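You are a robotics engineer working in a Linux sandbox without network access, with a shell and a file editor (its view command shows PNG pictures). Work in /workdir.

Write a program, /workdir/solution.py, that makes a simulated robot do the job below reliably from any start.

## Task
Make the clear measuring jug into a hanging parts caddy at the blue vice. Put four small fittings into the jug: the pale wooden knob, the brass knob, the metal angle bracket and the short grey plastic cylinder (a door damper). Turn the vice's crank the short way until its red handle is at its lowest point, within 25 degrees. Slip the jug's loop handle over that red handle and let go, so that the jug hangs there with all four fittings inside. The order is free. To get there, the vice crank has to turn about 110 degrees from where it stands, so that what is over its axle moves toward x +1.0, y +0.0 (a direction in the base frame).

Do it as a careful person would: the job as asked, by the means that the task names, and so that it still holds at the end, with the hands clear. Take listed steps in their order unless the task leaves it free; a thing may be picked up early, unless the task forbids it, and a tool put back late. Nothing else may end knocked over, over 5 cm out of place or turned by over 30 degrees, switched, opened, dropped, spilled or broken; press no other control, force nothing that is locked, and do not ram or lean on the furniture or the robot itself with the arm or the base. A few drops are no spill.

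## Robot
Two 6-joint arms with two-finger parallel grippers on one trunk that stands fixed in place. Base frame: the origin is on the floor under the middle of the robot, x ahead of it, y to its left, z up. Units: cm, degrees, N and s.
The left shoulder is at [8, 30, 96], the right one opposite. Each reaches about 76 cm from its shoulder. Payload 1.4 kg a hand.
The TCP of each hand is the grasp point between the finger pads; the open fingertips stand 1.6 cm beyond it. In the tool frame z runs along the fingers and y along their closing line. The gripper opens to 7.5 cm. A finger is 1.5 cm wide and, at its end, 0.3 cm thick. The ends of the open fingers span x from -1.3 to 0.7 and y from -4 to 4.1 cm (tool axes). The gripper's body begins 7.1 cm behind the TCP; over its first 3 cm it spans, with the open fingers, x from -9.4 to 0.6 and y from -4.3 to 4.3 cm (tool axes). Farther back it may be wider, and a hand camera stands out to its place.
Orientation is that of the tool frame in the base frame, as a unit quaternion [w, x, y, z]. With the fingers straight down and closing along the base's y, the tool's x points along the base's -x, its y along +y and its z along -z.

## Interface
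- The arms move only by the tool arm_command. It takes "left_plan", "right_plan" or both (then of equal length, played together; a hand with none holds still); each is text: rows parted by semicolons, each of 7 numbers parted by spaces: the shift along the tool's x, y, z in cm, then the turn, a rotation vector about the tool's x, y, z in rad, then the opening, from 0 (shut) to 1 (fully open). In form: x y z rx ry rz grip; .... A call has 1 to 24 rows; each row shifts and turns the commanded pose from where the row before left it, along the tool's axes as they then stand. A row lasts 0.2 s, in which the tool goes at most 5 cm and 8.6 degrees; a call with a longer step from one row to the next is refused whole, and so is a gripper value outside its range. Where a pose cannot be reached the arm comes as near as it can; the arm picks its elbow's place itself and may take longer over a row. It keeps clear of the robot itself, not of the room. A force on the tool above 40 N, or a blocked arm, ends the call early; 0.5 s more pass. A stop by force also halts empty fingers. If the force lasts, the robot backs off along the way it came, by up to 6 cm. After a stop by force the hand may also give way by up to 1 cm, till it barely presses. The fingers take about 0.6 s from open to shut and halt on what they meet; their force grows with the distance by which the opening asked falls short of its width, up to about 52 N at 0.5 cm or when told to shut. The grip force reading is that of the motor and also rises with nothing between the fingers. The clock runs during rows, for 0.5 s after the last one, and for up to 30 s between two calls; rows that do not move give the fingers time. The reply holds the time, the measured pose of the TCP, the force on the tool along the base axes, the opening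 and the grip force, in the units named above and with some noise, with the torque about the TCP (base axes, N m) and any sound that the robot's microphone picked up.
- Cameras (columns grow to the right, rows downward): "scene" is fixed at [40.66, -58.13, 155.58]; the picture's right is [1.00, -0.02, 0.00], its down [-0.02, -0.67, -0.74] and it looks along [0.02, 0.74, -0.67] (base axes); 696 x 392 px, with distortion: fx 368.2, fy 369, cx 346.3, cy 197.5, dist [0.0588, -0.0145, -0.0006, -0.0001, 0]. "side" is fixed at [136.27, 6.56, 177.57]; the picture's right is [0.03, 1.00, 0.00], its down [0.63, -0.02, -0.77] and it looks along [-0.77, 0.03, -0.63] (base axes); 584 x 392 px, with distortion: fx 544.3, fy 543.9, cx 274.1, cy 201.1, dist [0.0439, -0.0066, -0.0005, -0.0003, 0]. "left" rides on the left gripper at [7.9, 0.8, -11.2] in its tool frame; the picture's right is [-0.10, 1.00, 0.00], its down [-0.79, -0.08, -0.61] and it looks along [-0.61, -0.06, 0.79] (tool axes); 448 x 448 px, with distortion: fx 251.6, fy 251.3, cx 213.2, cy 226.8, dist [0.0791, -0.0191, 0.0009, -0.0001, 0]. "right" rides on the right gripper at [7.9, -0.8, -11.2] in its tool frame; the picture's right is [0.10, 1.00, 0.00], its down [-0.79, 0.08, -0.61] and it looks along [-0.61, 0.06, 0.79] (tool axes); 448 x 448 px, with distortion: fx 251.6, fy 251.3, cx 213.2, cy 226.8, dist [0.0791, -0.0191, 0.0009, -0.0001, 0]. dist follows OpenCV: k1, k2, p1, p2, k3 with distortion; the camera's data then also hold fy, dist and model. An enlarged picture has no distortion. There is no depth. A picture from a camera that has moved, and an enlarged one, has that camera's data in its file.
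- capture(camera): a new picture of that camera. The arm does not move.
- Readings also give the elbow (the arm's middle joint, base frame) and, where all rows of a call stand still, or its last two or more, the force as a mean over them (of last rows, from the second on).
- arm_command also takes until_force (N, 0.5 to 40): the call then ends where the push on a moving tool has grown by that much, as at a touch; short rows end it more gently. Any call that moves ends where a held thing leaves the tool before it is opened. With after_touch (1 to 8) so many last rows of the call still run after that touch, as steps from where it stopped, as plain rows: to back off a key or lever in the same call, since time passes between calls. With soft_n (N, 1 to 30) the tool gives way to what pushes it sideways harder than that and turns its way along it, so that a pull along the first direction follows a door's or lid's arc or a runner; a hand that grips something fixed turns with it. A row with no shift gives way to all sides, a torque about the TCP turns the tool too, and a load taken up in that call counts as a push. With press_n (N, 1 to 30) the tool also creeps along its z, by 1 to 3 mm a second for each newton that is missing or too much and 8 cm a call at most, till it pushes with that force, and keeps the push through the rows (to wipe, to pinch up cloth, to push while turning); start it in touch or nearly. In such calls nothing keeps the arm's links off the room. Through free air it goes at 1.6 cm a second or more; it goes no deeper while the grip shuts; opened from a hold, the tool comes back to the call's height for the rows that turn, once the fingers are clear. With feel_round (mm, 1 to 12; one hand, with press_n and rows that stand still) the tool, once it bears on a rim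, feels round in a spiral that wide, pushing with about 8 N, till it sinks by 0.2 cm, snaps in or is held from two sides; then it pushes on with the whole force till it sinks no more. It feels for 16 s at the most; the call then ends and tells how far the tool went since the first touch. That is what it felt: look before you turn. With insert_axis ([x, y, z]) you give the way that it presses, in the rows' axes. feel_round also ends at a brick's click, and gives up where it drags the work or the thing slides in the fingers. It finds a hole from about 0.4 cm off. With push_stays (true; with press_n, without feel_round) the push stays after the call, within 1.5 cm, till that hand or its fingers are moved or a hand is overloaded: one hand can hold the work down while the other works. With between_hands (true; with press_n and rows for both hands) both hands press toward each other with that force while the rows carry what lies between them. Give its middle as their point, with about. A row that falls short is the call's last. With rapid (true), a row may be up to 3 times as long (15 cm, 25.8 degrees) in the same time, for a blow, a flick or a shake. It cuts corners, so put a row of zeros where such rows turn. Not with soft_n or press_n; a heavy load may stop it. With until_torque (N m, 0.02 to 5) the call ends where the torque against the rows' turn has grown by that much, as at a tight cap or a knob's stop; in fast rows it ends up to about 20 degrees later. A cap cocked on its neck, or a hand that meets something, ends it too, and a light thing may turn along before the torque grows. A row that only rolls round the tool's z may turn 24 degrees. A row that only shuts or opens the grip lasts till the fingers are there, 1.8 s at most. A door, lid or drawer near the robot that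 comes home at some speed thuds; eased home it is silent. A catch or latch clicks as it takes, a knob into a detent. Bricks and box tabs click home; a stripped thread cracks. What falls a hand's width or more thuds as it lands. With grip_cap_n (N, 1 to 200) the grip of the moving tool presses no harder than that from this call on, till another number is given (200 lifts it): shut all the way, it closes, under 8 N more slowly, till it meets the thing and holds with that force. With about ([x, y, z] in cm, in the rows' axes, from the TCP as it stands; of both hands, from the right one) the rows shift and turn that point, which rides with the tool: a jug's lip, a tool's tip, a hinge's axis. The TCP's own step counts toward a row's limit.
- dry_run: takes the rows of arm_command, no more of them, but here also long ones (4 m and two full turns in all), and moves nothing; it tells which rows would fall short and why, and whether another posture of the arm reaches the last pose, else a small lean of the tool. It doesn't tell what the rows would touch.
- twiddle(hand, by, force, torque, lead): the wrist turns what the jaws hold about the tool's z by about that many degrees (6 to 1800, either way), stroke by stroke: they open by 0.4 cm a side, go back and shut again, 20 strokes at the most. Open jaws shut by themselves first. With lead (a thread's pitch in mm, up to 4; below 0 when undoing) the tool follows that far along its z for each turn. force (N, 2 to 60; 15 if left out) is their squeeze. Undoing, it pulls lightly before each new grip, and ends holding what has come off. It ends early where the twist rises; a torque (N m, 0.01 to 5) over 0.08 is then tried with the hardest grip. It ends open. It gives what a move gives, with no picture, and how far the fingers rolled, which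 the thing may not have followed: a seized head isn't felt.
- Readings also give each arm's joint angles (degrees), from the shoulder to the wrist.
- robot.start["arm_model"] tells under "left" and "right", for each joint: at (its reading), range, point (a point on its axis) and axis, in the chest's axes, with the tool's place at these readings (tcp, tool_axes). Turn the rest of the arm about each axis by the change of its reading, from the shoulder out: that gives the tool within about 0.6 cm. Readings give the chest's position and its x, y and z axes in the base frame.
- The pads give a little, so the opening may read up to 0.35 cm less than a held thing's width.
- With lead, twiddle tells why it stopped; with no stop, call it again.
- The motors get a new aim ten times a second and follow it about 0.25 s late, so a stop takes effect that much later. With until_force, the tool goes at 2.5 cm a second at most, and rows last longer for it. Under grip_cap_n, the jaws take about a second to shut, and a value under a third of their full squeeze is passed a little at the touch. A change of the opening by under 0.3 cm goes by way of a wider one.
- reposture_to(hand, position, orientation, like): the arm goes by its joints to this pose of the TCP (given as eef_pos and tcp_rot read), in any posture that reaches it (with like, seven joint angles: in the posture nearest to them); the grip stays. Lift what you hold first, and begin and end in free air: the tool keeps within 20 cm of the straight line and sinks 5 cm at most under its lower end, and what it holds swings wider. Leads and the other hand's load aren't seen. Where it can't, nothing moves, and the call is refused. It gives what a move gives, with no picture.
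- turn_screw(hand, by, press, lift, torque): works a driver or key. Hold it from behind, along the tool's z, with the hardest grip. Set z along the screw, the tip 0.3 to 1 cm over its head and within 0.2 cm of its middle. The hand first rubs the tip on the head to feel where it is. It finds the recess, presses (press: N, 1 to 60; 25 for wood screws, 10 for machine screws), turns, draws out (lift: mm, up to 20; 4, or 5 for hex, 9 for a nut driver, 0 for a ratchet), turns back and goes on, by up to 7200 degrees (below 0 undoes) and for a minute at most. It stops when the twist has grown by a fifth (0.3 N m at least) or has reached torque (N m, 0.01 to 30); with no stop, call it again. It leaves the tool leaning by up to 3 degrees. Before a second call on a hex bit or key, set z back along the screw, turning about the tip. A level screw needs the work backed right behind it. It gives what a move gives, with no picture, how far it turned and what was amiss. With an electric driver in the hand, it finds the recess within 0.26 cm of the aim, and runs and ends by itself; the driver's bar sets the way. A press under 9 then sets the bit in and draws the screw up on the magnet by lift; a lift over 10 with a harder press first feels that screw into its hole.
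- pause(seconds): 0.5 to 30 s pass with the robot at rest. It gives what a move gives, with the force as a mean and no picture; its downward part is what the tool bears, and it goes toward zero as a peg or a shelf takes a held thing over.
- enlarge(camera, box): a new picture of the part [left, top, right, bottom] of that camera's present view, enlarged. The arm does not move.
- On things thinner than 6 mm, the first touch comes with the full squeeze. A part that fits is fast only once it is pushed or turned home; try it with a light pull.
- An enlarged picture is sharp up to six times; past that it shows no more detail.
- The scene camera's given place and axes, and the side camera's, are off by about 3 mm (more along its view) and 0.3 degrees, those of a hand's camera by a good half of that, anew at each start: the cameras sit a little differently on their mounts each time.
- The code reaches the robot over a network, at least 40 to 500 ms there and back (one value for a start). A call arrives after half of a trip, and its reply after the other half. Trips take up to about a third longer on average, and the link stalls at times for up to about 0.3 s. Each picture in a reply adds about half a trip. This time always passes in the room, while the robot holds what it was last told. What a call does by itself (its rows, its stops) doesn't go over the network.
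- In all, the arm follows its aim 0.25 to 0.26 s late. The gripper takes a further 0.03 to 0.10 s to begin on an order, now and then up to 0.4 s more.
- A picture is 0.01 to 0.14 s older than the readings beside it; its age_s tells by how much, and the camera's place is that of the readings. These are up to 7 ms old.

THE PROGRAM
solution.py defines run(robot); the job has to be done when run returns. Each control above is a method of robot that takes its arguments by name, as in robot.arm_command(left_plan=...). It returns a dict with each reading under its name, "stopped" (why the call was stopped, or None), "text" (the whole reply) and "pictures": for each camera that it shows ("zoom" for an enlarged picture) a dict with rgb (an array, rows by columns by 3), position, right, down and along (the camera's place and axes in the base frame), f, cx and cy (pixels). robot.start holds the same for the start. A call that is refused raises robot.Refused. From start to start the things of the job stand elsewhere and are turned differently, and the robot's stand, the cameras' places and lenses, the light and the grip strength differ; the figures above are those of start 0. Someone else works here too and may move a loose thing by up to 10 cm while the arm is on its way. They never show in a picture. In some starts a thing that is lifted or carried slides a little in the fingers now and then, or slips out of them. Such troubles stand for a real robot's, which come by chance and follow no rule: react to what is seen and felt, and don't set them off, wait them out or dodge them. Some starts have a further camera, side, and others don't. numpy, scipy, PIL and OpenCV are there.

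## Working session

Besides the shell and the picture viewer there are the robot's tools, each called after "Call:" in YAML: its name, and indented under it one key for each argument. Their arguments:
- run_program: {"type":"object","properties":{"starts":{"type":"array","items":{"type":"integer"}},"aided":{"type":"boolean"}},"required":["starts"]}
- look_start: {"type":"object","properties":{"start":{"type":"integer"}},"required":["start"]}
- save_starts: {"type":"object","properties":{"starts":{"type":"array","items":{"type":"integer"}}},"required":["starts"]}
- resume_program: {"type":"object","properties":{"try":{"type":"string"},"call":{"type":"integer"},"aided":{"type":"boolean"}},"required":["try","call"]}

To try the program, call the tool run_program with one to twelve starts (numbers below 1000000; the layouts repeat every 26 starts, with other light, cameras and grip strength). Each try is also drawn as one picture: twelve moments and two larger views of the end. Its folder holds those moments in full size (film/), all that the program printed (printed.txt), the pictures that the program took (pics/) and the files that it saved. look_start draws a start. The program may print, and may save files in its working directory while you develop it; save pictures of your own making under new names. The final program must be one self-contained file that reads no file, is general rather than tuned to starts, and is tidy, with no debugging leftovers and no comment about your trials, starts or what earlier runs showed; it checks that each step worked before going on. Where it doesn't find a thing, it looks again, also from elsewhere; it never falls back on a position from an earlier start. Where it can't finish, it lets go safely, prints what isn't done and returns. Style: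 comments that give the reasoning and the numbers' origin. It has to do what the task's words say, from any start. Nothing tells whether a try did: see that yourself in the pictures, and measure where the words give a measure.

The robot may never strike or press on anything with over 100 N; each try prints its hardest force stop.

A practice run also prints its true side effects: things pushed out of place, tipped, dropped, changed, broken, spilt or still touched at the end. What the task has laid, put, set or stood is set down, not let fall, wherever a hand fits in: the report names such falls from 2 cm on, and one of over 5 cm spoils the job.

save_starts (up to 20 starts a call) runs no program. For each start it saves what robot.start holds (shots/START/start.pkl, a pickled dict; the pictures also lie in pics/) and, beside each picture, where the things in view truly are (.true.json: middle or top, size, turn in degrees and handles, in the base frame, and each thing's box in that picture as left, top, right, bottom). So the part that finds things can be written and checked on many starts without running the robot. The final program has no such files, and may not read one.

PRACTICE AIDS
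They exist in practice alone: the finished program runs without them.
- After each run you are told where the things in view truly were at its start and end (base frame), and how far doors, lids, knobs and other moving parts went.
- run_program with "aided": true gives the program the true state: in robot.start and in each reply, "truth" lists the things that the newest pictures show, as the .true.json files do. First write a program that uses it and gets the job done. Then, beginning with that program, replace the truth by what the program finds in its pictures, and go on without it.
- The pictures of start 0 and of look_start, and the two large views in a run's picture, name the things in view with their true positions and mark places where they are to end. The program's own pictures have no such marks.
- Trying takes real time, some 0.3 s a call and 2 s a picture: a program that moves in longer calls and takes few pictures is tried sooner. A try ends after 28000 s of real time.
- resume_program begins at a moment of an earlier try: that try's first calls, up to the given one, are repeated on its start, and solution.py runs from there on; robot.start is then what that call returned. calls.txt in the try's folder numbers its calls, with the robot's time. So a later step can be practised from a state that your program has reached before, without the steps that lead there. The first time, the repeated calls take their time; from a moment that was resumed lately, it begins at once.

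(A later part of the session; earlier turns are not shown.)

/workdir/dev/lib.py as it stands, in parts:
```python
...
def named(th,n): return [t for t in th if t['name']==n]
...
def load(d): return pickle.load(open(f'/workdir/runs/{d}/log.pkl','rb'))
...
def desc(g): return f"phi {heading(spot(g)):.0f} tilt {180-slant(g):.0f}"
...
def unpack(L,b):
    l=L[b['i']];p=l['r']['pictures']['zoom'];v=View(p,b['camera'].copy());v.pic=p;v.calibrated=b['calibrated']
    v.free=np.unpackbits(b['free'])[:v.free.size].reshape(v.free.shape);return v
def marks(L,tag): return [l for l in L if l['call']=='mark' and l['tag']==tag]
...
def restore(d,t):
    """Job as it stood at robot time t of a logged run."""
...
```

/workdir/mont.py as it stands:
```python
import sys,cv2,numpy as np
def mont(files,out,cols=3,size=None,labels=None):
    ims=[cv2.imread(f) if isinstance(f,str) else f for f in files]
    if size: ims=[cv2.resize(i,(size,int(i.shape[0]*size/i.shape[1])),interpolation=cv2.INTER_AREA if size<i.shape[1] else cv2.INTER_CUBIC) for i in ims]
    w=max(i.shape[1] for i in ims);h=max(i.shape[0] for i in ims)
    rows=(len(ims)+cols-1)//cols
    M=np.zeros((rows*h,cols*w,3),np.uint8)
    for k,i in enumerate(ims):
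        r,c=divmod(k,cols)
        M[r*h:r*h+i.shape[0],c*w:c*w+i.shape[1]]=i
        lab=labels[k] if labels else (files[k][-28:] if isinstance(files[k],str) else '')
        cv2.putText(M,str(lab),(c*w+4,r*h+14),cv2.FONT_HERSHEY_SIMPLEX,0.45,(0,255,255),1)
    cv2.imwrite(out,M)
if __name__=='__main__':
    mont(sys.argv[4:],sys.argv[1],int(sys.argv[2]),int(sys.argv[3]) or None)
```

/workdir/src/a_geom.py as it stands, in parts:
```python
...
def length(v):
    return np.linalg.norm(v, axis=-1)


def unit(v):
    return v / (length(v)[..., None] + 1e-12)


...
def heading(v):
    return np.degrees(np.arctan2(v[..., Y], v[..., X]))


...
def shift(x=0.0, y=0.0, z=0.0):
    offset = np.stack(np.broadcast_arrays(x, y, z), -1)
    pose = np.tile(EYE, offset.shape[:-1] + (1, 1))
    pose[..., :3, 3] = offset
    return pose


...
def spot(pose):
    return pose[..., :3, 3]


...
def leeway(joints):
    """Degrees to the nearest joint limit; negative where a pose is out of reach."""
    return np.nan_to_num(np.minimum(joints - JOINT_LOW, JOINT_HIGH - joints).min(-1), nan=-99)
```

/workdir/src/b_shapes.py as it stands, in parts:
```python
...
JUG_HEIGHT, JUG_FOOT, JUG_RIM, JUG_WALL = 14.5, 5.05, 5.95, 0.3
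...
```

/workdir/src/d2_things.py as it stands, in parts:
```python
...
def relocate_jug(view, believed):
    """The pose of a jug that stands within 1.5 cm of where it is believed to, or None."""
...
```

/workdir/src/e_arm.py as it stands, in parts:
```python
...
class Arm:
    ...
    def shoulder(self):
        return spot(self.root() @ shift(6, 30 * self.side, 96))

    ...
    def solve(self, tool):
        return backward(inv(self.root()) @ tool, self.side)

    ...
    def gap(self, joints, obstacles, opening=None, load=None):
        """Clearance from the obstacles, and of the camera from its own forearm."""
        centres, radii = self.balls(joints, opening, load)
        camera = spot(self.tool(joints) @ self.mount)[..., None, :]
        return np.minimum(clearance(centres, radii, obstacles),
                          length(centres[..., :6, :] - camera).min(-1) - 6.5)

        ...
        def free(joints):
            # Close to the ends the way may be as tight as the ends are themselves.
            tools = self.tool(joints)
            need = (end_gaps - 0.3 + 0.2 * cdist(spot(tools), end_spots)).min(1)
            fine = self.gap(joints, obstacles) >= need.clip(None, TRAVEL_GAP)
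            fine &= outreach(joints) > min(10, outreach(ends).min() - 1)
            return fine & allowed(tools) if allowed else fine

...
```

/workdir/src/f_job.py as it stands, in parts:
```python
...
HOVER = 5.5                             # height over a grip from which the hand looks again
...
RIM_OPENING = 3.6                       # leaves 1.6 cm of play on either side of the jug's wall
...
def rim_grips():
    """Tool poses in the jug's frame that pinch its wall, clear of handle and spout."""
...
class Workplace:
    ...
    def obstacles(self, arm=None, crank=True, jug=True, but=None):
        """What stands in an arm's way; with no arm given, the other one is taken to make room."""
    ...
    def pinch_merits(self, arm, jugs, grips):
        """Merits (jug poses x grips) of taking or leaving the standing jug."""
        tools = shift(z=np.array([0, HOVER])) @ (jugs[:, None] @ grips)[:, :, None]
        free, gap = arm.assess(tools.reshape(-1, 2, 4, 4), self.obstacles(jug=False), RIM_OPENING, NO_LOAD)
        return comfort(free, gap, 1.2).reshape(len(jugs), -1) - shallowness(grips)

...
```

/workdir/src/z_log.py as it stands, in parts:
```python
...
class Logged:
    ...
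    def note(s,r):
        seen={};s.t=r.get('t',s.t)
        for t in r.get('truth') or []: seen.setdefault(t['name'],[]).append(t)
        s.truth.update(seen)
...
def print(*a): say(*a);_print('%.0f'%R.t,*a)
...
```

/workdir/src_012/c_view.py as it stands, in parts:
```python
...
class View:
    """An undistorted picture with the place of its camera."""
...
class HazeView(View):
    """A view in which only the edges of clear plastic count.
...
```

View /workdir/runs/015_start42/film.png

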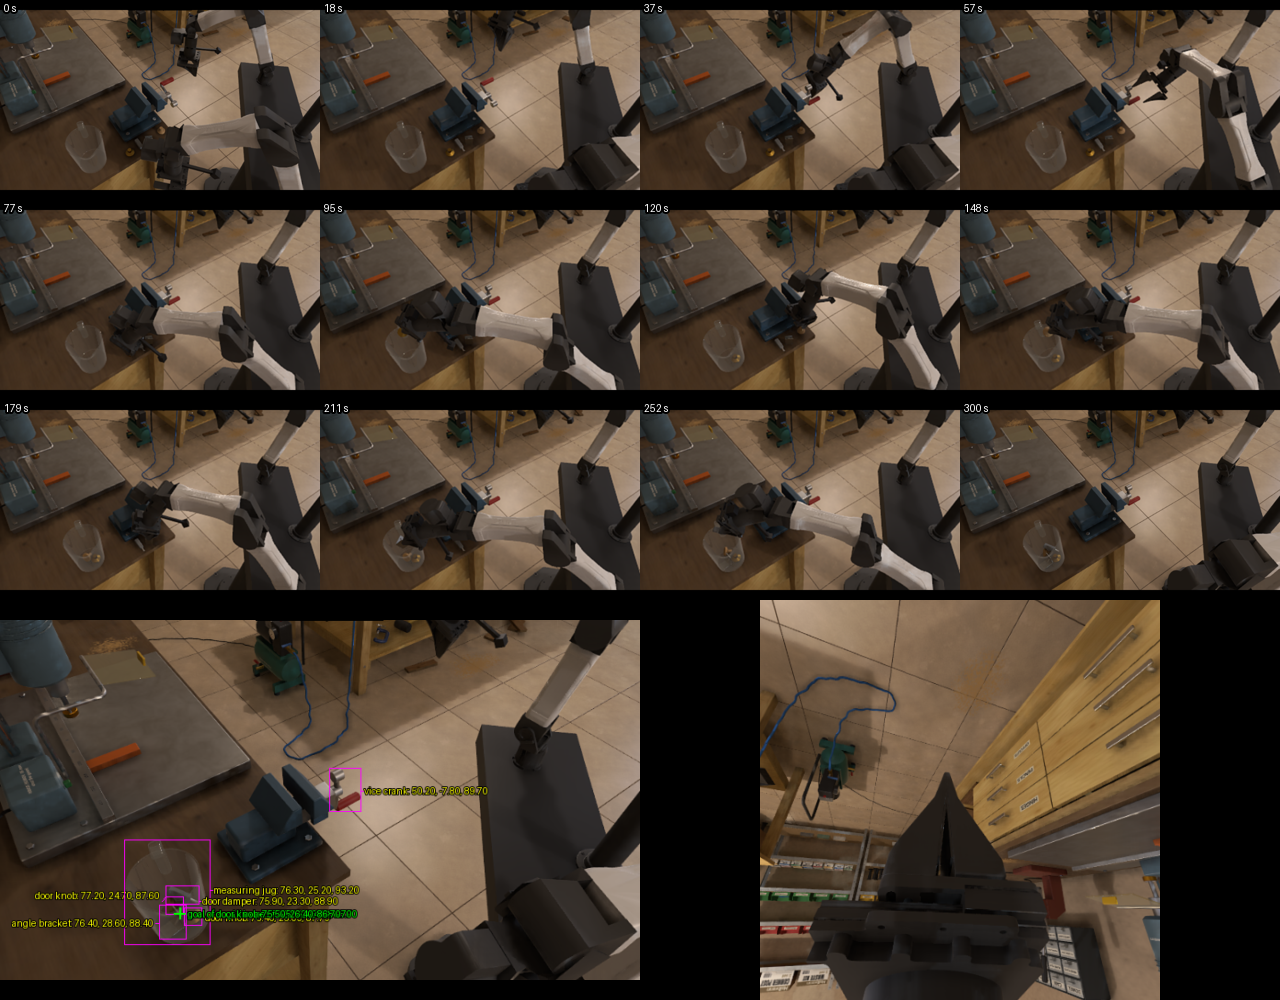

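```bash
cd /workdir && cat > /tmp/a.py <<'E'
exec(open('/workdir/dev/lib.py').read())
L=load('015_start42');last=None
for l in L:
    if l['call']!='mark':
        th=l['r'].get('truth')
        if th:
            j=named(th,'measuring jug')
            if j and (last is None or length(np.array(j[0]['centre'])-last)>0.05):
                last=np.array(j[0]['centre']);print(l['r'].get('t'),j[0]['centre'],j[0]['yaw'])
for t in (60,270):
    J=restore('015_start42',t);J.crank=180
    print('jug',spot(J.jug),heading(J.jug[:3,0]),'shoulders',[a.shoulder() for a in J.arms],[length((a.shoulder()-spot(J.jug))[:2]) for a in J.arms],J.arms[0].errors)
    g=rim_grips();m=J.pinch_merits(J.arms[0],J.jug[None],g)[0]
    print([(desc(g[i]),round(m[i],2)) for i in np.argsort(-m)[:8]])
    tools=shift(z=np.array([0,HOVER]))@(J.jug@g)[:,None]
    fr=leeway(J.arms[0].solve(tools));
    for i in np.argsort(-fr.min(1))[:8]: print(desc(g[i]),fr[i],J.arms[0].solve(tools[i]).round(),J.arms[0].gap(J.arms[0].solve(tools[i]),J.obstacles(jug=False),RIM_OPENING))
E
python3 /tmp/a.py; grep -v nudge runs/013_start16/trace.txt | grep -v ' look' | head -70
```

```text
0.0 [75.3, 25.5, 93.2] -56.0
108.0 [76.3, 25.2, 93.2] -55.0
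jug [-7.17 38.55  0.  ] -10.878868381720295 shoulders [array([-57.64,  -7.83,   9.9 ]), array([-15.18, -49.87,  10.49])] [np.float64(68.54218264320387), np.float64(88.7767295830175)] [ 0.29 -0.18  0.21  0.64  0.51 -1.66 -0.21  0.84 -0.05  0.01  0.01  0.02  0.04  0.03  0.04]
[('phi -50 tilt 70', np.float64(-0.8)), ('phi -35 tilt 70', np.float64(-0.99)), ('phi -65 tilt 70', np.float64(-1.15)), ('phi 140 tilt 70', np.float64(-1.15)), ('phi 47 tilt 40', np.float64(-inf)), ('phi 33 tilt 4', np.float64(-inf)), ('phi 40 tilt 20', np.float64(-inf)), ('phi 36 tilt 11', np.float64(-inf))]
phi -50 tilt 70 [34.95 18.91] [[  3.  49.  57.   6.  70. -11.]
 [  3.  51.  41.  20.  70. -11.]] [5. 5.]
phi -35 tilt 70 [30.69 12.13] [[ 7. 51. 52.  6. 88. -5.]
 [ 7. 55. 34. 21. 88. -5.]] [5. 5.]
phi -65 tilt 70 [30.    9.84] [[ -1.  51.  52.  13.  52. -20.]
 [ -1.  55.  32.  29.  52. -20.]] [5. 5.]
phi 140 tilt 70 [29.47  9.81] [[-2. 52. 51.  7. 90.  4.]
 [-2. 56. 32. 23. 90.  4.]] [5. 5.]
phi 47 tilt 40 [-99. -99.] [[  9.  nan  nan  nan 130.  87.]
 [  9.  nan  nan  nan 130.  87.]] [nan nan]
phi 33 tilt 4 [-99. -99.] [[ 1. nan nan nan 91. 80.]
 [ 1. nan nan nan 91. 80.]] [nan nan]
phi 40 tilt 20 [-99. -99.] [[  5.  nan  nan  nan 110.  83.]
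 [  5.  nan  nan  nan 110.  83.]] [nan nan]
phi 36 tilt 11 [-99. -99.] [[  3.  nan  nan  nan 100.  82.]
 [  3.  nan  nan  nan 100.  82.]] [nan nan]
jug [-5.66 39.46  0.  ] -9.837269764451017 shoulders [array([-57.7 ,  -7.75,  10.03]), array([-15.18, -49.87,  10.49])] [np.float64(70.26761638102104), np.float64(89.83607396746439)] [ 0.28  0.17 -0.1   0.83  0.52 -1.61 -0.19  0.94  0.09 -0.04  0.05 -0.07 -0.09  0.08  0.1 ]
[('phi 33 tilt 4', np.float64(-inf)), ('phi 36 tilt 11', np.float64(-inf)), ('phi 40 tilt 20', np.float64(-inf)), ('phi 43 tilt 30', np.float64(-inf)), ('phi 47 tilt 40', np.float64(-inf)), ('phi 50 tilt 50', np.float64(-inf)), ('phi 52 tilt 60', np.float64(-inf)), ('phi 55 tilt 70', np.float64(-inf))]
phi 33 tilt 4 [-99. -99.] [[ 1. nan nan nan 91. 81.]
 [ 1. nan nan nan 91. 81.]] [nan nan]
phi 36 tilt 11 [-99. -99.] [[  3.  nan  nan  nan 100.  83.]
 [  3.  nan  nan  nan 100.  83.]] [nan nan]
phi 40 tilt 20 [-99. -99.] [[  5.  nan  nan  nan 110.  85.]
 [  5.  nan  nan  nan 110.  85.]] [nan nan]
phi 43 tilt 30 [-99. -99.] [[  7.  nan  nan  nan 120.  87.]
 [  7.  nan  nan  nan 120.  87.]] [nan nan]
phi 47 tilt 40 [-99. -99.] [[  9.  nan  nan  nan 130.  89.]
 [  9.  nan  nan  nan 130.  89.]] [nan nan]
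phi 50 tilt 50 [-99. -99.] [[ 11.  nan  nan  nan 140.  91.]
 [ 11.  nan  nan  nan 140.  91.]] [nan nan]
phi 52 tilt 60 [-99. -99.] [[ 12.  nan  nan  nan 150.  94.]
 [ 12.  nan  nan  nan 150.  94.]] [nan nan]
phi 55 tilt 70 [-99. -99.] [[ 14.  nan  nan  nan 160. 100.]
 [ 14.  nan  nan  nan 160. 100.]] [nan nan]
  8 bench err [-0.58  0.02 -0.27  0.    0.   -0.64]
 15 crank 71.11 q 0.81 [-0.07 -0.17  0.04] 70.00
 42 crank 184.00 q 0.84 [-0.1  -0.04 -0.01] 183.70
 52 locate_jug [ 0.94  1.   36.69 -7.19] True (array([-7.2, 38.6]), -11) err [ 0.1 -0.2  0.   0.   0.   0.1]
 57 fittings fir0 0.93 [-11.2   9.8] dam0 0.92 [-12.1  20.8] bra0 0.90 [-11.8  16.3] sec0 0.84 [-12.5  25.5]
 69 close fit 0.89 [-0.11  0.  ]
 76 took left 1.26 mass -0.08
 85 relocate_jug 0.79 [0.14 0.43] err [-0.  -0.2  0.   0.   0.   0.5]
102 PUT IN second knob
108 close fit 0.89 [ 0.01 -0.03]
124 took left 1.26 mass 0.05
134 relocate_jug 0.81 [0.9 0.8] err [-0.1 -0.2  0.   0.   0.   0.8]
146 PUT IN first knob
151 close fit 0.85 [0.01 0.09]
163 took left 0.14 mass 0.06
174 relocate_jug 0.74 [0.09 0.01] err [-0.1 -0.2  0.   0.   0.   0.8]
188 PUT IN bracket
194 close fit 0.92 [ 0.   -0.03]
207 took left 1.46 mass 0.05
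218 relocate_jug 0.72 [0.29 0.1 ] err [ 0.1 -0.4  0.   0.   0.   0.7]
230 PUT IN damper
236 fittings
246 fittings
246 plan left -50 70 [-10.56  31.33   0.  ]
258 relocate_jug 0.80 [0.42 0.47] err [-0.3 -0.1  0.   0.   0.   0.2]
271 took left 0.67 mass 0.30
274 brought 0.67 mass 0.24 [ 0.09 -0.11 -0.1  -0.15  0.32 -0.26]
286 set down [-10.56  31.33   0.  ]
291 locate_jug [ 0.87  0.84 26.7   0.36] True (array([-10.1,  30.9]), -19) err [ 0.2 -0.2  0.   0.   0.   0.6]
291 plan left -55 50 None
298 relocate_jug 0.80 [0.15 0.54] err [ 0.1 -0.3  0.   0.   0.   0.1]
310 took left 0.50 mass 0.30
333 brought 0.36 mass 0.34 [-0.77  0.16 -0.16  0.18  1.31 -0.36]
338 crank 183.74 q 0.82 [ 0.01 -0.02  0.  ] 183.70
338 crank 183.53 q 0.79 [-0.09 -0.08  0.06] 183.70
338 crank 183.64 q 0.87 [-0.23  0.11  0.03] 183.70
338 track_jug 3 0.73 [ 0.8  0.3  0.4  5.6 -6.2 -2.2] err [ 0.1 -0.7  0.   8.5 -0.1  1.4]
356 crank 183.80 q 0.85 [-0.02 -0.01 -0.  ] 183.70
356 crank 183.55 q 0.78 [-0.1  -0.08  0.06] 183.70
356 crank 183.55 q 0.82 [-0.21  0.11  0.07] 183.70
356 track_jug 3 0.74 [-0.1 -0.3  0.1 -0.   0.1  0.3] err [ 0.  -0.3  0.1  0.1  0.   0.8]
356 slip_on True tilt 35.00 0.36
364 lowered True -0.08
374 crank 182.11 q 0.85 [ 0.01 -0.01 -0.  ] 182.00
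374 crank 181.85 q 0.78 [-0.09 -0.08  0.06] 182.00
374 crank 181.82 q 0.88 [-0.23  0.09  0.03] 182.00
374 track_jug 3 0.70 [ 0.1  0.2 -0.   2.6 -1.9  0.7] err [-0.1 -0.4  0.1  2.6 -0.4  0.7]
388 Done.
real s 812
```

```bash
cd /workdir && cat src/c_view.py src/d1_vice.py src/d2_things.py
```

```text
# ---------------------------------------------------------------- pictures

DIRECTIONS = 16                         # edge directions told apart in a coarse search
CHANCE = 0.45                           # an edge less sure than this speaks against a fit


def camera_pose(picture):
    """Where the picture says that it was taken from, in the base frame."""
    pose = shift(*picture["position"])
    axes = np.array([picture["right"], picture["down"], picture["along"]]).T
    pose[:3, :3] = Rotation.from_matrix(axes).as_matrix()
    return pose


class View:
    """An undistorted picture with the place of its camera."""

    FAINTEST = 0.03                     # a smaller step in tone may be grain

    def __init__(self, picture, camera):
        self.camera, self.focal = camera, picture["f"]
        self.centre = np.array([picture["cx"], picture["cy"]])
        self.rgb = cv2.GaussianBlur(picture["rgb"].astype(np.float32), (0, 0), 0.8)
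        red, green, blue = cv2.split(self.rgb)
        total = red + green + blue + 30
        # Log brightness and two colour ratios: steps in these hardly depend on the light.
        self.tones = np.dstack([np.log(total), 2.5 * (red - blue) / total,
                                2.5 * (2 * green - red - blue) / total])
        self.free = np.zeros(total.shape, np.uint8)
        self.free[3:-3, 3:-3] = 1
        self.ridges = {}
        self.calibrated = False

    @property
    def eye(self):
        return spot(self.camera)

    def pixels(self, points):
        local = (points - self.eye) @ self.camera[:3, :3]
        return self.centre + self.focal * local[..., :2] / local[..., 2:].clip(0.5)

    def scale(self, point):
        """Pixels per cm at a point."""
        return self.focal / max((point - self.eye) @ self.camera[:3, Z], 5)

    def slack(self, point, play):
        """Whole pixels that make up play cm at a point."""
        return int(np.clip(round(play * self.scale(point)), 1, 8))

    def reaches(self, point, *plays):
        """Search ranges in pixels for edges that may lie so many cm off."""
        return [int(np.clip(round(play * self.scale(point)), 3, 20)) for play in plays]

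    def cover(self, bodies, margin):
        """Mask of the pixels that convex bodies (each as points) take up."""
        mask = np.zeros_like(self.free)
        for points in bodies:
            corners = self.pixels(points).clip(-9000, 9000).round().astype(np.int32)
            cv2.fillConvexPoly(mask, cv2.convexHull(corners), 1)
        return cv2.dilate(mask, np.ones((2 * margin + 1,) * 2)) > 0

    def cells(self, pixels):
        """Index of the nearest pixels; what lies outside goes to the border, which is not free."""
        rows, columns = self.free.shape
        whole = (pixels + 0.5).astype(np.int32)
        return whole[..., 1].clip(0, rows - 1), whole[..., 0].clip(0, columns - 1)

    def sees(self, points):
        return self.free[self.cells(self.pixels(points))] > 0

    def normals(self, points, ways):
        """Picture directions across edges that run through points along ways."""
        run = unit(self.pixels(points + 0.01 * ways) - self.pixels(points))
        return np.stack([-run[..., 1], run[..., 0]], -1)

    def contrast(self, step):
        return length(step)

    def edge_maps(self, slack):
        """For each direction, how sure an edge within slack pixels is, from 0 to 1."""
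        if slack not in self.ridges:
            gx, gy = (np.atleast_3d(cv2.Sobel(self.tones, -1, *order, scale=0.25))
                      for order in ((1, 0), (0, 1)))
            grain = max(2.5 * np.median(length(gx)), self.FAINTEST)
            disc = cv2.getStructuringElement(cv2.MORPH_ELLIPSE, (2 * slack + 1,) * 2)
            maps = []
            for angle in np.arange(DIRECTIONS) * 2 * np.pi / DIRECTIONS:
                c, s = math.cos(angle), math.sin(angle)
                step = (self.contrast(gx * c + gy * s) - 1.5 * length(gy * c - gx * s)).clip(0) ** 2
                sure = cv2.dilate(step / (step + grain ** 2), disc)
                maps.append(cv2.GaussianBlur(sure, (0, 0), 0.4 + slack / 2))
            self.ridges[slack] = np.array(maps)
        return self.ridges[slack]

    def evidence(self, points, normals, slack):
        """How strongly the picture speaks for edges (... x n x 3); what it can't show counts 0."""
        cells = self.cells(self.pixels(points))
        direction = np.round(heading(normals) * DIRECTIONS / 360).astype(int) % DIRECTIONS
        return ((self.edge_maps(slack)[(direction, *cells)] - CHANCE) * self.free[cells]).sum(-1)

    def merits(self, edges, poses, slack):
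        """Evidence for a model at poses that are all much like the middle one."""
        pose = poses[len(poses) // 2]
        points, ways = edges(spot(inv(pose) @ self.camera))
        return self.evidence(carry(poses, points), self.normals(carry(pose, points), rotate(pose, ways)),
                             slack)

    def nearest_edges(self, pixels, normals, reach):
        """Offset to the best edge along each normal, and a weight for its strength."""
        offsets = np.arange(-reach - 1, reach + 2)
        line = pixels[:, None] + offsets[:, None] * normals[:, None]
        sideways = (normals[:, ::-1] * [1, -1])[:, None]
        profile = sum(cv2.remap(self.tones, (line + k * sideways).astype(np.float32), None,
                                cv2.INTER_LINEAR, borderMode=cv2.BORDER_REPLICATE)
                      for k in (-1.5, 0, 1.5)) / 3
        step = self.contrast(np.atleast_3d(profile[:, 2:] - profile[:, :-2])) / self.FAINTEST
        before, step, after, offsets = step[:, :-2], step[:, 1:-1], step[:, 2:], offsets[2:-2]
        peak = step * ((step >= before) & (step >= after))
        merit = peak / (peak + 4) * np.exp(-(offsets / reach) ** 2)
        best = np.arange(len(pixels)), merit.argmax(1)
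        bend = np.minimum(before + after - 2 * step, -1e-6)[best]
        fraction = ((before - after)[best] / (2 * bend)).clip(-0.5, 0.5)
        return offsets[best[1]] + fraction, ((peak[best] - 1) / 3).clip(0, 1)


class HazeView(View):
    """A view in which only the edges of clear plastic count.

    Each layer of it lightens the darkest colour of what lies behind, so an
    edge has to rise toward the thing. That tells faint edges from wood grain.
    """

    FAINTEST = 0.015

    def __init__(self, view):
        vars(self).update(vars(view), tones=np.log(view.rgb.min(-1) + 10), ridges={})

    def contrast(self, step):
        return step[..., 0].clip(0)


class GreyView(View):
    """A view of clear plastic against any ground.

    Before the pale floor it may lighten or darken, but it always takes some of
    the warm colour out; an edge that gets warmer toward the thing is not its own.
    """

    FAINTEST = 0.012

    def __init__(self, view):
        red, _, blue = cv2.split(np.log(view.rgb + 10))
        vars(self).update(vars(view), tones=np.dstack([0.6 * view.tones[..., 0], 1.5 * (blue - red)]),
                          ridges={})

    def contrast(self, step):
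        lighter, cooler = step[..., 0], step[..., 1]
        return (np.hypot(lighter, cooler.clip(0)) + 1.5 * cooler.clip(None, 0)).clip(0)


def align(views, edges, place, spread, reaches, start=None):
    """Fit a model's edges to those in the views.

    edges(eye) gives the model's edges in its own frame, place(x) its pose for
    the unknowns x, and spread their covariance about zero. The search range in
    pixels narrows through reaches. Returns x, the information that the pictures
    gave on it, and the share of the edges in sight that were met.
    """
    x = np.zeros(len(spread)) if start is None else np.array(start, float)
    prior = inv(spread)
    for reach in reaches:
        pose, matches = place(x), []
        for view in views:
            own, ways = edges(spot(inv(pose) @ view.camera))
            shown = view.sees(carry(pose, own))
            if shown.sum() > 8:
                points, ways = carry(pose, own[shown]), rotate(pose, ways[shown])
                pixels, normals = view.pixels(points), view.normals(points, ways)
                offsets, weights = view.nearest_edges(pixels, normals, reach)
                targets = pixels + offsets[:, None] * normals
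                matches.append((view, own[shown], targets, normals, weights))
        if not matches:
            return x, np.zeros_like(prior), 0.0

        def misses(x):
            return np.concatenate([((view.pixels(carry(place(x), own)) - targets) * normals).sum(1)
                                   for view, own, targets, normals, _ in matches])

        strength = np.concatenate([match[-1] for match in matches])
        noise, slope = max(reach / 4, 0.7), derivative(misses, x)
        for _ in range(4):
            miss = misses(x)
            # Neighbouring points share their errors, so eight count as one.
            weight = strength / (noise ** 2 + miss ** 2) / 8
            information = slope.T @ (slope * weight[:, None])
            x = x - np.linalg.solve(information + prior, slope.T @ (weight * miss) + prior @ x)
    return x, information, float(np.mean(strength * (np.abs(misses(x)) < 0.4 * reach)))


def unhidden(edges, pose, screens):
    """The edges of a model near pose, less those behind screens."""
    def seen(eye):
        points, ways = edges(eye)
        free = ~hidden(carry(pose, points), spot(pose @ shift(*eye)), screens)
        return points[free], ways[free]
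    return seen


def vice_edges(eye):
    """Edges of the vice without its crank, and of the bench corner under it."""
    points, ways = outline(VICE + BOLTS + [BENCH_TOP], eye, 0.6)
    near = (points[:, X] < BENCH_BACK) & (points[:, Y] < 50)
    return points[near], ways[near]


# ---------------------------------------------------------------- finding the vice

def blueness(view):
    return (-view.tones[..., 1] / 0.3).clip(0, 1)


def redness(view):
    """The peg is as poor in green as in blue, unlike the wood around it."""
    return ((-view.tones[..., 2] - 0.25) / 0.3).clip(0, 1)


def peg_points(angle):
    """Points along the peg's axis (... x 6 x 3)."""
    return peg_spot(np.asarray(angle)[..., None], np.linspace(PEG_TIP + 0.8, PEG_ROOT - 0.8, 6))


def vice_guesses(view):
    """Places in the base frame where a blue body with a red peg fits the picture, best first."""
    inside = np.concatenate([(s.points[::len(s.points) // 8] + 0.6 * s.points.mean(0)) / 1.6
                             for s in VICE[:4]])
    around = chain([[-12, 0, 0], [-12, 30, 0], [12, 30, 0], [12, 0, 0]], 4)
    x, y, yaw = grid(np.arange(25, 95, 2), np.arange(-60, 70, 2), np.arange(0, 360, 15))
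    poses = shift(z=BENCH_HEIGHT) @ stand(x, y, yaw)

    def mean(picture, points):
        smooth = cv2.GaussianBlur(picture * view.free, (0, 0), view.focal / 200)
        return smooth[view.cells(view.pixels(carry(poses, points)))].mean(1)

    merit = (mean(blueness(view), inside) - mean(blueness(view), around)
             + mean(redness(view), peg_points(CRANK_START)))
    guesses = []
    for _ in range(4):
        best = merit.argmax()
        guesses.append(poses[best])
        merit[(np.hypot(x - x[best], y - y[best]) < 8) & (np.abs(wrap(yaw - yaw[best])) < 50)] = -9
    return guesses


def fit_vice(view, guess):
    """Refine a guess at the vice's pose on its edges; returns the pose and the fit's quality."""
    steps, fits = np.arange(-5, 5.1, 0.4), []
    x, y = grid(steps, steps)
    for yaw in range(-18, 19, 4):
        pose = guess @ shift(y=12) @ turn(Z, yaw) @ shift(y=-12)
        poses = pose @ shift(x, y)
        merit = view.merits(vice_edges, poses, view.slack(spot(guess), 0.3))
        fits.append((merit.max(), poses[merit.argmax()]))
    coarse = max(fits, key=lambda fit: fit[0])[1]

    def place(x):
        return coarse @ stand(*x[:3]) @ shift(z=x[3])

    x, _, quality = align([view], vice_edges, place, np.diag([1, 1, 4, 0.3]) ** 2, (10, 8, 6, 4, 3))
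    return place(x), quality


def enlarged(robot, camera, middle=None, radius=None, wide=None):
    """Picture of a camera's whole view, or of a ball that the view wide shows."""
    rows, columns = robot.start["pictures"][camera]["rgb"].shape[:2]
    size = np.array([columns, rows])
    low, high = np.zeros(2), size
    if wide is not None:
        # An enlarged picture keeps the camera's shape and gains nothing past six times.
        half = size * np.clip(radius * wide.scale(middle) / rows, 1 / 12, 1 / 2)
        centre = wide.pixels(middle).clip(half, size - half)
        low, high = centre - half, centre + half
    return robot.enlarge(camera=camera, box=[int(v) for v in (*low, *high)])["pictures"]["zoom"]


def find_vice(robot, camera):
    """The bench frame in the base frame, or None if this camera does not show the vice."""
    picture = enlarged(robot, camera)
    wide = View(picture, camera_pose(picture))
    best, best_quality = None, 0.45
    for guess in vice_guesses(wide):
        picture = enlarged(robot, camera, spot(guess @ shift(0, 10, 5)), 20, wide)
        pose, quality = fit_vice(View(picture, camera_pose(picture)), guess)
        if quality > best_quality:
            best, best_quality = pose, quality
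        if quality > 0.65:
            break
    return best


def find_bench(robot, cameras):
    """The bench frame, from the first of these cameras that shows the vice; None if none does."""
    for camera in cameras:
        bench = find_vice(robot, camera) if camera in robot.start["pictures"] else None
        if bench is not None:
            return bench
    return None


def crank_angle(view, near=None):
    """The crank's angle as a view shows it, or None; the view is then made true at the crank."""
    if near is None:
        angles = np.arange(CRANK_START - 40, 270, 3)
        points = peg_points(angles)
        red = cv2.GaussianBlur(redness(view) * view.free, (0, 0), 0.4 * view.scale(points[0, 0]))
        red = red[view.cells(view.pixels(points))].mean(1)
        if red.max() < 0.4:
            return None
        near = angles[red.argmax()]
    parts = [Solid(part) for part in CRANK_PARTS]
    edges = unhidden(lambda eye: outline(parts, eye, 0.25), crank_pose(near), VICE)
    x, information, quality = align(
        [view], edges, lambda x: shift(*x[:3]) @ crank_pose(near + x[3]), np.diag([0.25] * 3 + [6]) ** 2,
        view.reaches(spot(crank_pose(0)), 0.9, 0.6, 0.4, 0.25, 0.2))
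    view.quality = quality
    if quality < 0.5 or information[3, 3] < 0.3:
        return None
    view.camera = shift(*-x[:3]) @ view.camera
    return near + x[3]
# ---------------------------------------------------------------- finding the jug

BALL = np.concatenate([lathe(Z, (math.cos(a), math.sin(a)), sides=12) for a in np.linspace(-1.3, 1.3, 7)])
SECTION = HANDLE_DEPTH / 2 * BALL + np.sign(BALL.round(3)) * [0, (HANDLE_WIDTH - HANDLE_DEPTH) / 2, 0]
HANDLE_PARTS = [Solid(np.r_[a + SECTION, b + SECTION]) for a, b in zip(HANDLE, HANDLE[1:])]


def circle(angles, radius, height):
    """Points and directions on a circle round the z axis."""
    frames = turn(Z, angles)
    return spot(frames @ shift(radius, 0, height)), frames[..., :3, Y]


def wall_edges(eyes):
    """Rim, the foot's near side and both flanks of the jug, for eyes (... x 3) in its frame."""
    cone = JUG_FOOT + (JUG_RIM - JUG_FOOT) * eyes[..., Z:] / JUG_HEIGHT
    flank = np.degrees(np.arccos((cone / length(eyes[..., :2])[..., None]).clip(-0.9, 0.9)))
    heights = np.r_[np.full(48, JUG_HEIGHT), np.zeros(20), np.repeat(np.linspace(0.6, 13.4, 18), 2)]
    angles = np.concatenate([np.arange(48) * 7.5 + 0 * flank, np.linspace(-1, 1, 20) * flank,
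                             np.tile([1, -1], 18) * flank], -1)
    points, ways = circle(heading(eyes)[..., None] + angles, jug_radius(heights), heights)
    ways[..., 68:, :] = unit(points[..., 68:, :] - [0, 0, -JUG_FOOT * JUG_HEIGHT / (JUG_RIM - JUG_FOOT)])
    inward = np.where(heights[:, None] == JUG_HEIGHT, [0, 0, -1], [0, 0, 2] - points * [1, 1, 0])
    return points, clockwise(points, ways, eyes[..., None, :], inward)


def handle_edges(eye):
    """Edges that tell how the jug is turned: those of the handle and the spout's lip."""
    points, ways = outline(HANDLE_PARTS, eye, 0.5)
    outside = length(points[:, :2]) > JUG_RIM + 0.2
    lip = circle(180 + SPOUT[:, 0], JUG_RIM + SPOUT[:, 1], JUG_HEIGHT)[0]
    along = clockwise(lip, unit(np.gradient(lip, axis=0)), eye, [0.4, 0, -1])
    return np.r_[points[outside], lip], np.r_[ways[outside], along]


def jug_edges(eye):
    points, ways = wall_edges(eye)
    plain = (np.abs(heading(points)) < 180 - SPOUT[-1, 0]) | (points[:, Z] < JUG_HEIGHT - 4)
    return tuple(np.r_[a[plain], b] for a, b in zip((points, ways), handle_edges(eye)))


def fit_standing_jug(view, place):
    """Pose and quality of the fit to a jug that stands near place; the camera's height may be off."""
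    def pose(x):
        return place @ stand(*x[:3]) @ shift(z=x[3])

    reaches = view.reaches(spot(place @ shift(z=JUG_HEIGHT)), 0.7, 0.5, 0.3, 0.25)
    x, _, quality = align([view], jug_edges, pose, np.diag([0.6, 0.6, 4, 0.3]) ** 2, reaches)
    return place @ stand(*x[:3]), quality


def locate_jug(view):
    """The standing jug's pose, or None; and whether the view settles which way its handle points."""
    view = HazeView(view)
    places = shift(*grid(np.arange(BENCH_FRONT + 2, BENCH_BACK - 3, 0.5), np.arange(14, BENCH_WALL - 4, 0.5)))
    points, ways = wall_edges(view.eye - spot(places))
    points = carry(places, points)
    slack = view.slack(points.mean((0, 1)), 0.25)
    place = places[view.evidence(points, view.normals(points, ways), slack).argmax()]
    x = align([view], wall_edges, lambda x: place @ shift(*x), np.diag([0.6, 0.6]) ** 2, (8, 5, 4))[0]
    yaws = np.arange(0, 360, 4)
    poses = place @ stand(*x, yaws)
    merit = np.array([view.merits(handle_edges, pose[None], slack)[0] for pose in poses])
    rival = merit[np.abs(wrap(yaws - yaws[merit.argmax()])) > 20].max()
    pose, quality = fit_standing_jug(view, poses[merit.argmax()])
    shown = view.sees(carry(pose, jug_edges(spot(inv(pose) @ view.camera))[0])).mean()
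    view.note = (quality, shown, merit.max(), rival)
    if quality < 0.5 or shown < 0.45:
        return None, False
    return pose, merit.max() > max(rival, 2) + 7


def relocate_jug(view, believed):
    """The pose of a jug that stands within 1.5 cm of where it is believed to, or None."""
    view, steps = HazeView(view), np.linspace(-1.5, 1.5, 13)
    places = shift(*grid(steps, steps, [-0.4, 0, 0.4])) @ believed
    slack = view.slack(spot(believed @ shift(z=JUG_HEIGHT)), 0.2)
    best = places[view.merits(jug_edges, places, slack).argmax()]
    pose, quality = fit_standing_jug(view, best @ shift(z=-best[Z, 3]))
    view.note = (quality,)
    return pose if quality > 0.45 else None


def track_jug(views, believed, pivot, screens):
    """The pose of a jug that is held or hung at pivot and may have swung about it, or None."""
    views, spread = [GreyView(view) for view in views], np.array([0.5, 0.5, 0.5, 7, 10, 7])

    def place(x):
        x = np.moveaxis(x, -1, 0)
        return pivot @ shift(*x[:3]) @ turn(X, x[3]) @ turn(Y, x[4]) @ turn(Z, x[5]) @ inv(pivot) @ believed

    # Each round tries variations of the best poses of the one before, and asks for a closer fit.
    best, trials = np.zeros(6), RANDOM.normal(0, spread, (5000, 6))
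    for play, scatter in ((0.5, 0.3), (0.35, 0.2), (0.25, 0.1), (0.15, 0)):
        edges, poses = unhidden(jug_edges, place(best), screens), place(trials)
        merit = -((trials / spread) ** 2).sum(1)
        for view in views:
            points, ways = edges(spot(inv(place(best)) @ view.camera))
            points, ways = carry(poses, points), rotate(poses, ways)
            merit += view.evidence(points, view.normals(points, ways), view.slack(spot(believed), play))
        top = trials[np.argsort(-merit)[:30]]
        best, trials = top[0], np.r_[top, RANDOM.normal(top, scatter * spread, (50, 30, 6)).reshape(-1, 6)]
    edges = unhidden(jug_edges, place(best), screens)
    x, _, quality = align(views, edges, place, np.diag(spread ** 2), (6, 5, 4, 3, 3), best)
    track_jug.note = (quality,)
    return place(x) if quality > 0.42 else None


# ---------------------------------------------------------------- finding the fittings

def busy_spots(view, jug):
    """Places on the bench where a view shows more than its plain top, busiest first."""
    xs, ys = np.arange(BENCH_FRONT, BENCH_BACK, 0.5), np.arange(BENCH_END, BENCH_WALL, 0.5)
    points = np.stack(grid(xs, ys, [0.7]), 1)
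    top = box(BENCH_FRONT + 0.5, BENCH_BACK, BENCH_END + 0.5, BENCH_WALL, 0, 0)
    screens = [s.points for s in VICE] + [carry(jug, s.points) for s in HANDLE_PARTS]
    screens.append(carry(jug, lathe(Z, (JUG_FOOT, 0), (JUG_RIM, JUG_HEIGHT))))
    plain = view.cover([top], 0) & ~view.cover(screens, 3) & (view.free > 0)
    steps = [length(cv2.Sobel(view.tones, -1, *order, scale=0.25)) for order in ((1, 0), (0, 1))]
    busy = cv2.blur((np.hypot(*steps) - 0.05).clip(0, 0.15) * plain, (5, 5))
    busy = busy[view.cells(view.pixels(points))] * view.sees(points)
    busy = cv2.GaussianBlur(busy.reshape(len(xs), -1), (0, 0), 2.5).ravel()
    # From farther than 45 cm a fitting takes up too few pixels to be told.
    busy[length(points - view.eye) > 45] = 0
    spots = []
    while len(spots) < 10 and busy.max() > 0.003:
        spots.append(points[busy.argmax()])
        busy[length(points - spots[-1]) < 3.5] = 0
    return spots


def fit_fitting(view, rest, middle, radius):
    """The best pose of a resting shape near a point, and the share of its outline that is met."""
    def whole(eye):
        return outline(rest.solids, eye, 0.25)

    steps, fits = np.arange(-radius, radius + 0.1, 0.3), []
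    places = shift(*grid(middle[X] + steps, middle[Y] + steps))
    for yaw in range(0, rest.symmetry, 10):
        poses = places @ turn(Z, yaw)
        edges = unhidden(whole, poses[len(poses) // 2], VICE[:4])
        merit = view.merits(edges, poses, view.slack(middle, 0.15))
        fits.append((merit.max(), poses[merit.argmax()]))
    coarse = max(fits, key=lambda fit: fit[0])[1]
    edges, eye = unhidden(whole, coarse, VICE[:4]), spot(inv(coarse) @ view.camera)
    x, _, quality = align([view], edges, lambda x: coarse @ stand(*x), np.diag([0.4, 0.4, 8]) ** 2,
                          view.reaches(middle, 0.5, 0.35, 0.25, 0.2))
    shown = view.sees(carry(coarse, edges(eye)[0])).sum() / len(whole(eye)[0])
    return coarse @ stand(*x), quality * min(shown + 0.15, 1)


def locate_fittings(view, wanted, jug, taken, fits, least):
    """The wanted fittings, away from the taken places, by their best fits that exceed least.

    This view's fits (share, rest, pose) are added to those of earlier views.
    """
    found, taken = {}, list(taken)

    def vacant(point):
        return (length(point - spot(jug)) > JUG_FOOT + 0.5
                and all(length((point - other)[:2]) > 2.2 for other in taken))

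    def possible(rest, pose):
        # Its footprint, at half the height of the vice's base, must be clear of the vice.
        points = carry(pose, np.r_[rest.balls[:, :3], [[0, 0, 0]]]) * [1, 1, 0] + [0, 0, 0.85]
        on_bench = pose[X, 3] > BENCH_FRONT and pose[Y, 3] > BENCH_END
        return on_bench and vacant(spot(pose)) and min(s.distance(points).min() for s in VICE) > -0.5

    spots = busy_spots(view, jug)
    # The rarer rests easily fit on borrowed edges, so they come second and have to do better.
    for kinds, handicap in ((slice(0, 1), 0), (slice(1, None), 0.05)):
        rests = {rest for name in wanted if name not in found for rest in RESTS[name][kinds]}
        for middle, rest in itertools.product(filter(vacant, spots), rests):
            pose, share = fit_fitting(view, rest, middle, 2.4)
            fits.append((share - handicap, rest, pose))
        for share, rest, pose in sorted(fits, key=lambda fit: -fit[0]):
            names = [name for name in wanted if name not in found and rest in RESTS[name]]
            if share > least and names and possible(rest, pose):
                found[names[0]] = Fitting(names[0], rest, pose)
                found[names[0]].share = share
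                taken.append(spot(pose))
    return found
```

```bash
cd /workdir && cat > /tmp/a.py <<'E'
exec(open('/workdir/dev/lib.py').read())
rows=[]
for d in sorted(os.listdir('runs')):
    if d[:3] not in('012','013','014','015'): continue
    L=load(d);out=[]
    for m in marks(L,'relocate_jug'):
        v=unpack(L,m['views'][0]);rows.append(dict(d=d,t=m['t'],b=m['views'][0],p=L[m['views'][0]['i']]['r']['pictures']['zoom'],believed=m['believed'],true=m['true'],result=m['result']))
pickle.dump(rows,open('dev/reloc.pkl','wb'))
print(len(rows))
E
python3 /tmp/a.py; cat > dev/t_reloc.py <<'E'
exec(open('/workdir/dev/lib.py').read())
rows=pickle.load(open('/workdir/dev/reloc.pkl','rb'))
def vw(r):
    v=View(r['p'],r['b']['camera'].copy());v.pic=r['p'];v.free=np.unpackbits(r['b']['free'])[:v.free.size].reshape(v.free.shape);v.calibrated=r['b']['calibrated'];return v
_h=HazeView.__init__
def hi(s,v): _h(s,v);globals().update(LAST=s)
HazeView.__init__=hi
if __name__=='__main__':
  T=[]
  for r in rows:
    v=vw(r);P=relocate_jug(v,r['believed']);q=LAST.note[0]
    top=spot(r['true']@shift(z=JUG_HEIGHT));el=np.degrees(np.arcsin((v.eye-top)[2]/length(v.eye-top)))
    away=unit((top-v.eye)*[1,1,0]);side=np.cross([0,0,1],away)
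    e=(spot(P)-spot(r['true'])) if P is not None else np.full(3,np.nan);b=spot(r['believed'])-spot(r['true'])
    T.append((r['d'],r['t'],q,el,length(v.eye-top),e@away,e@side,b@away,b@side,v.calibrated))
  for t in sorted(T,key=lambda t:t[3]): print('%s %4.0f q %.2f el %3.0f d %3.0f  err %5.2f %5.2f  prior %5.2f %5.2f %s'%t)
E
python3 dev/t_reloc.py > /tmp/reloc.txt; head -60 /tmp/reloc.txt; echo; awk '{if ($10*$10+$11*$11>0.5 || $4<0.55) print}' /tmp/reloc.txt
```

```text
272
015_start42  149 q 0.53 el   5 d  19  err  1.48 -0.57  prior -0.16 -0.24 False
012_start16   97 q 0.69 el   6 d  17  err -0.21 -0.41  prior  0.08 -0.60 False
015_start42  198 q 0.53 el   7 d  17  err  1.46 -0.61  prior -0.12 -0.26 False
015_start42  136 q 0.48 el   7 d  15  err -0.74 -1.43  prior -0.14 -0.22 False
013_start16  218 q 0.72 el   8 d  16  err -0.21 -0.32  prior -0.22 -0.02 False
015_start42   93 q 0.68 el   8 d  17  err  0.81 -0.48  prior -0.07 -0.22 False
012_start16  254 q 0.76 el   8 d  13  err -0.42  0.03  prior -0.40 -0.26 False
013_start16  258 q 0.80 el   8 d  13  err -0.26  0.13  prior -0.24 -0.29 False
015_start42  248 q 0.61 el   8 d  17  err  0.58 -0.46  prior -0.19 -0.22 False
013_start16  174 q 0.74 el   9 d  17  err -0.22  0.03  prior -0.29 -0.01 False
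012_start16  212 q 0.74 el  10 d  18  err -0.42 -0.22  prior -0.36 -0.21 False
012_start16  142 q 0.74 el  11 d  17  err -0.63 -0.25  prior -0.86 -0.50 False
013_start16   85 q 0.79 el  11 d  16  err -0.16 -0.11  prior -0.07 -0.21 False
012_start16  177 q 0.64 el  11 d  17  err -0.33 -0.24  prior -0.60 -0.33 False
013_start16  134 q 0.81 el  12 d  20  err -0.19  0.00  prior -1.09  0.08 False
012_start16  299 q 0.90 el  13 d  15  err -0.13 -0.15  prior -0.08 -0.29 False
012_start21  231 q 0.81 el  17 d  16  err -0.13  0.15  prior -0.10  0.12 False
013_start8  290 q 0.68 el  19 d  15  err  0.04  0.40  prior -0.20 -0.16 False
012_start13  275 q 0.58 el  19 d  16  err -0.03  0.06  prior -0.16  0.03 False
015_start48  345 q 0.44 el  19 d  15  err   nan   nan  prior  0.13 -0.23 True
012_start5   84 q 0.84 el  19 d  15  err  0.23 -0.40  prior  0.02 -0.21 False
014_start32  256 q 0.87 el  19 d  15  err -0.03 -0.33  prior -0.19 -0.18 False
015_start39  265 q 0.68 el  19 d  15  err -0.04 -0.21  prior -0.16 -0.07 False
015_start34  338 q 0.84 el  19 d  15  err -0.02 -0.29  prior -0.17 -0.16 True
013_start13  259 q 0.65 el  19 d  16  err  0.03  0.16  prior -0.14  0.07 False
014_start31  164 q 0.69 el  20 d  18  err  0.20 -0.45  prior -0.18 -0.04 False
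013_start22  295 q 0.40 el  20 d  14  err   nan   nan  prior  0.55 -0.30 True
015_start39   82 q 0.70 el  20 d  18  err -0.09 -0.16  prior -0.07 -0.11 False
014_start32   91 q 0.75 el  20 d  19  err -0.25 -0.59  prior -0.23 -0.12 False
014_start32  138 q 0.79 el  20 d  19  err -0.25 -0.25  prior -0.46 -0.65 False
014_start43  277 q 0.80 el  20 d  15  err  0.25 -0.13  prior  0.36  0.26 True
012_start3  256 q 0.74 el  20 d  15  err  0.12 -0.15  prior  0.00 -0.21 True
015_start48  360 q 0.42 el  20 d  15  err   nan   nan  prior  0.53 -0.24 True
013_start22  308 q 0.43 el  21 d  15  err   nan   nan  prior  0.12 -0.29 True
013_start16  298 q 0.80 el  21 d  15  err -0.19 -0.23  prior -0.07 -0.32 True
014_start32  215 q 0.81 el  21 d  19  err -0.20 -0.18  prior -0.23 -0.26 False
013_start13   88 q 0.65 el  21 d  18  err -0.19  0.11  prior -0.18 -0.08 False
012_start21  173 q 0.81 el  22 d  19  err -0.13  0.09  prior -0.14  0.15 False
014_start43  237 q 0.54 el  22 d  18  err  0.21  0.39  prior  0.26  0.47 False
012_start21   81 q 0.68 el  22 d  16  err -0.18 -0.10  prior -0.09 -0.09 True
014_start32  173 q 0.80 el  23 d  20  err -0.25 -0.21  prior -0.26 -0.24 False
013_start21  168 q 0.61 el  23 d  19  err  0.17 -0.24  prior  0.10 -0.27 True
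012_start5  125 q 0.86 el  23 d  17  err  0.25 -0.35  prior -0.59 -0.59 False
015_start48  161 q 0.78 el  23 d  18  err  0.08 -0.19  prior  0.10 -0.55 False
015_start39  219 q 0.65 el  24 d  17  err -0.16 -0.07  prior -0.08 -0.10 False
015_start48  238 q 0.73 el  24 d  17  err  0.37 -0.42  prior  0.14 -0.15 False
014_start31  125 q 0.54 el  24 d  18  err  0.19 -0.12  prior -0.00 -0.19 True
013_start13  216 q 0.66 el  24 d  17  err -0.24 -0.01  prior -0.15  0.15 False
012_start14  190 q 0.68 el  24 d  17  err  0.30 -0.05  prior  0.29 -0.08 False
013_start13  179 q 0.69 el  24 d  14  err -0.08  0.18  prior -0.17 -0.21 False
015_start46   92 q 0.87 el  24 d  19  err -0.36 -0.12  prior -0.02 -0.29 False
012_start14   76 q 0.73 el  25 d  16  err  0.25 -0.14  prior  0.58 -0.05 True
013_start22  149 q 0.81 el  25 d  17  err  0.17 -0.06  prior  0.08 -0.16 False
014_start37  228 q 0.76 el  25 d  17  err -0.25 -0.03  prior -0.14 -0.09 False
014_start43  146 q 0.81 el  25 d  18  err  0.92 -0.10  prior  0.51 -0.04 False
015_start45  214 q 0.83 el  25 d  16  err  0.12 -0.03  prior  0.09 -0.08 False
015_start47   87 q 0.87 el  25 d  18  err -0.04  0.07  prior -0.20 -0.18 False
013_start21  262 q 0.70 el  25 d  16  err  0.30 -0.37  prior  0.06 -0.24 False
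013_start12   89 q 0.76 el  25 d  18  err  0.49 -0.24  prior  0.40 -0.51 False
012_start5  165 q 0.71 el  25 d  16  err  0.27 -0.32  prior  0.29 -0.31 False

015_start42  149 q 0.53 el   5 d  19  err  1.48 -0.57  prior -0.16 -0.24 False
015_start42  198 q 0.53 el   7 d  17  err  1.46 -0.61  prior -0.12 -0.26 False
015_start42  136 q 0.48 el   7 d  15  err -0.74 -1.43  prior -0.14 -0.22 False
015_start42   93 q 0.68 el   8 d  17  err  0.81 -0.48  prior -0.07 -0.22 False
015_start42  248 q 0.61 el   8 d  17  err  0.58 -0.46  prior -0.19 -0.22 False
015_start48  345 q 0.44 el  19 d  15  err   nan   nan  prior  0.13 -0.23 True
013_start22  295 q 0.40 el  20 d  14  err   nan   nan  prior  0.55 -0.30 True
015_start48  360 q 0.42 el  20 d  15  err   nan   nan  prior  0.53 -0.24 True
013_start22  308 q 0.43 el  21 d  15  err   nan   nan  prior  0.12 -0.29 True
014_start43  237 q 0.54 el  22 d  18  err  0.21  0.39  prior  0.26  0.47 False
014_start31  125 q 0.54 el  24 d  18  err  0.19 -0.12  prior -0.00 -0.19 True
014_start43  146 q 0.81 el  25 d  18  err  0.92 -0.10  prior  0.51 -0.04 False
013_start19  161 q 0.52 el  29 d  16  err  0.39 -0.29  prior  0.42 -0.34 True
013_start19  122 q 0.53 el  30 d  17  err  0.51 -0.34  prior  0.41 -0.37 True
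013_start8  239 q 0.45 el  34 d  16  err  0.24 -0.01  prior  0.31  0.25 True
015_start34  268 q 0.43 el  35 d  16  err   nan   nan  prior  0.14  0.07 True
012_start8  224 q 0.52 el  35 d  18  err  0.07  0.09  prior -0.03  0.26 True
015_start34  284 q 0.46 el  35 d  16  err  0.24  0.04  prior  0.13 -0.22 True
014_start28  146 q 0.87 el  36 d  18  err  0.88  0.03  prior  0.47  0.29 False
014_start28  191 q 0.84 el  38 d  16  err  0.72 -0.23  prior  0.78 -0.40 False
```

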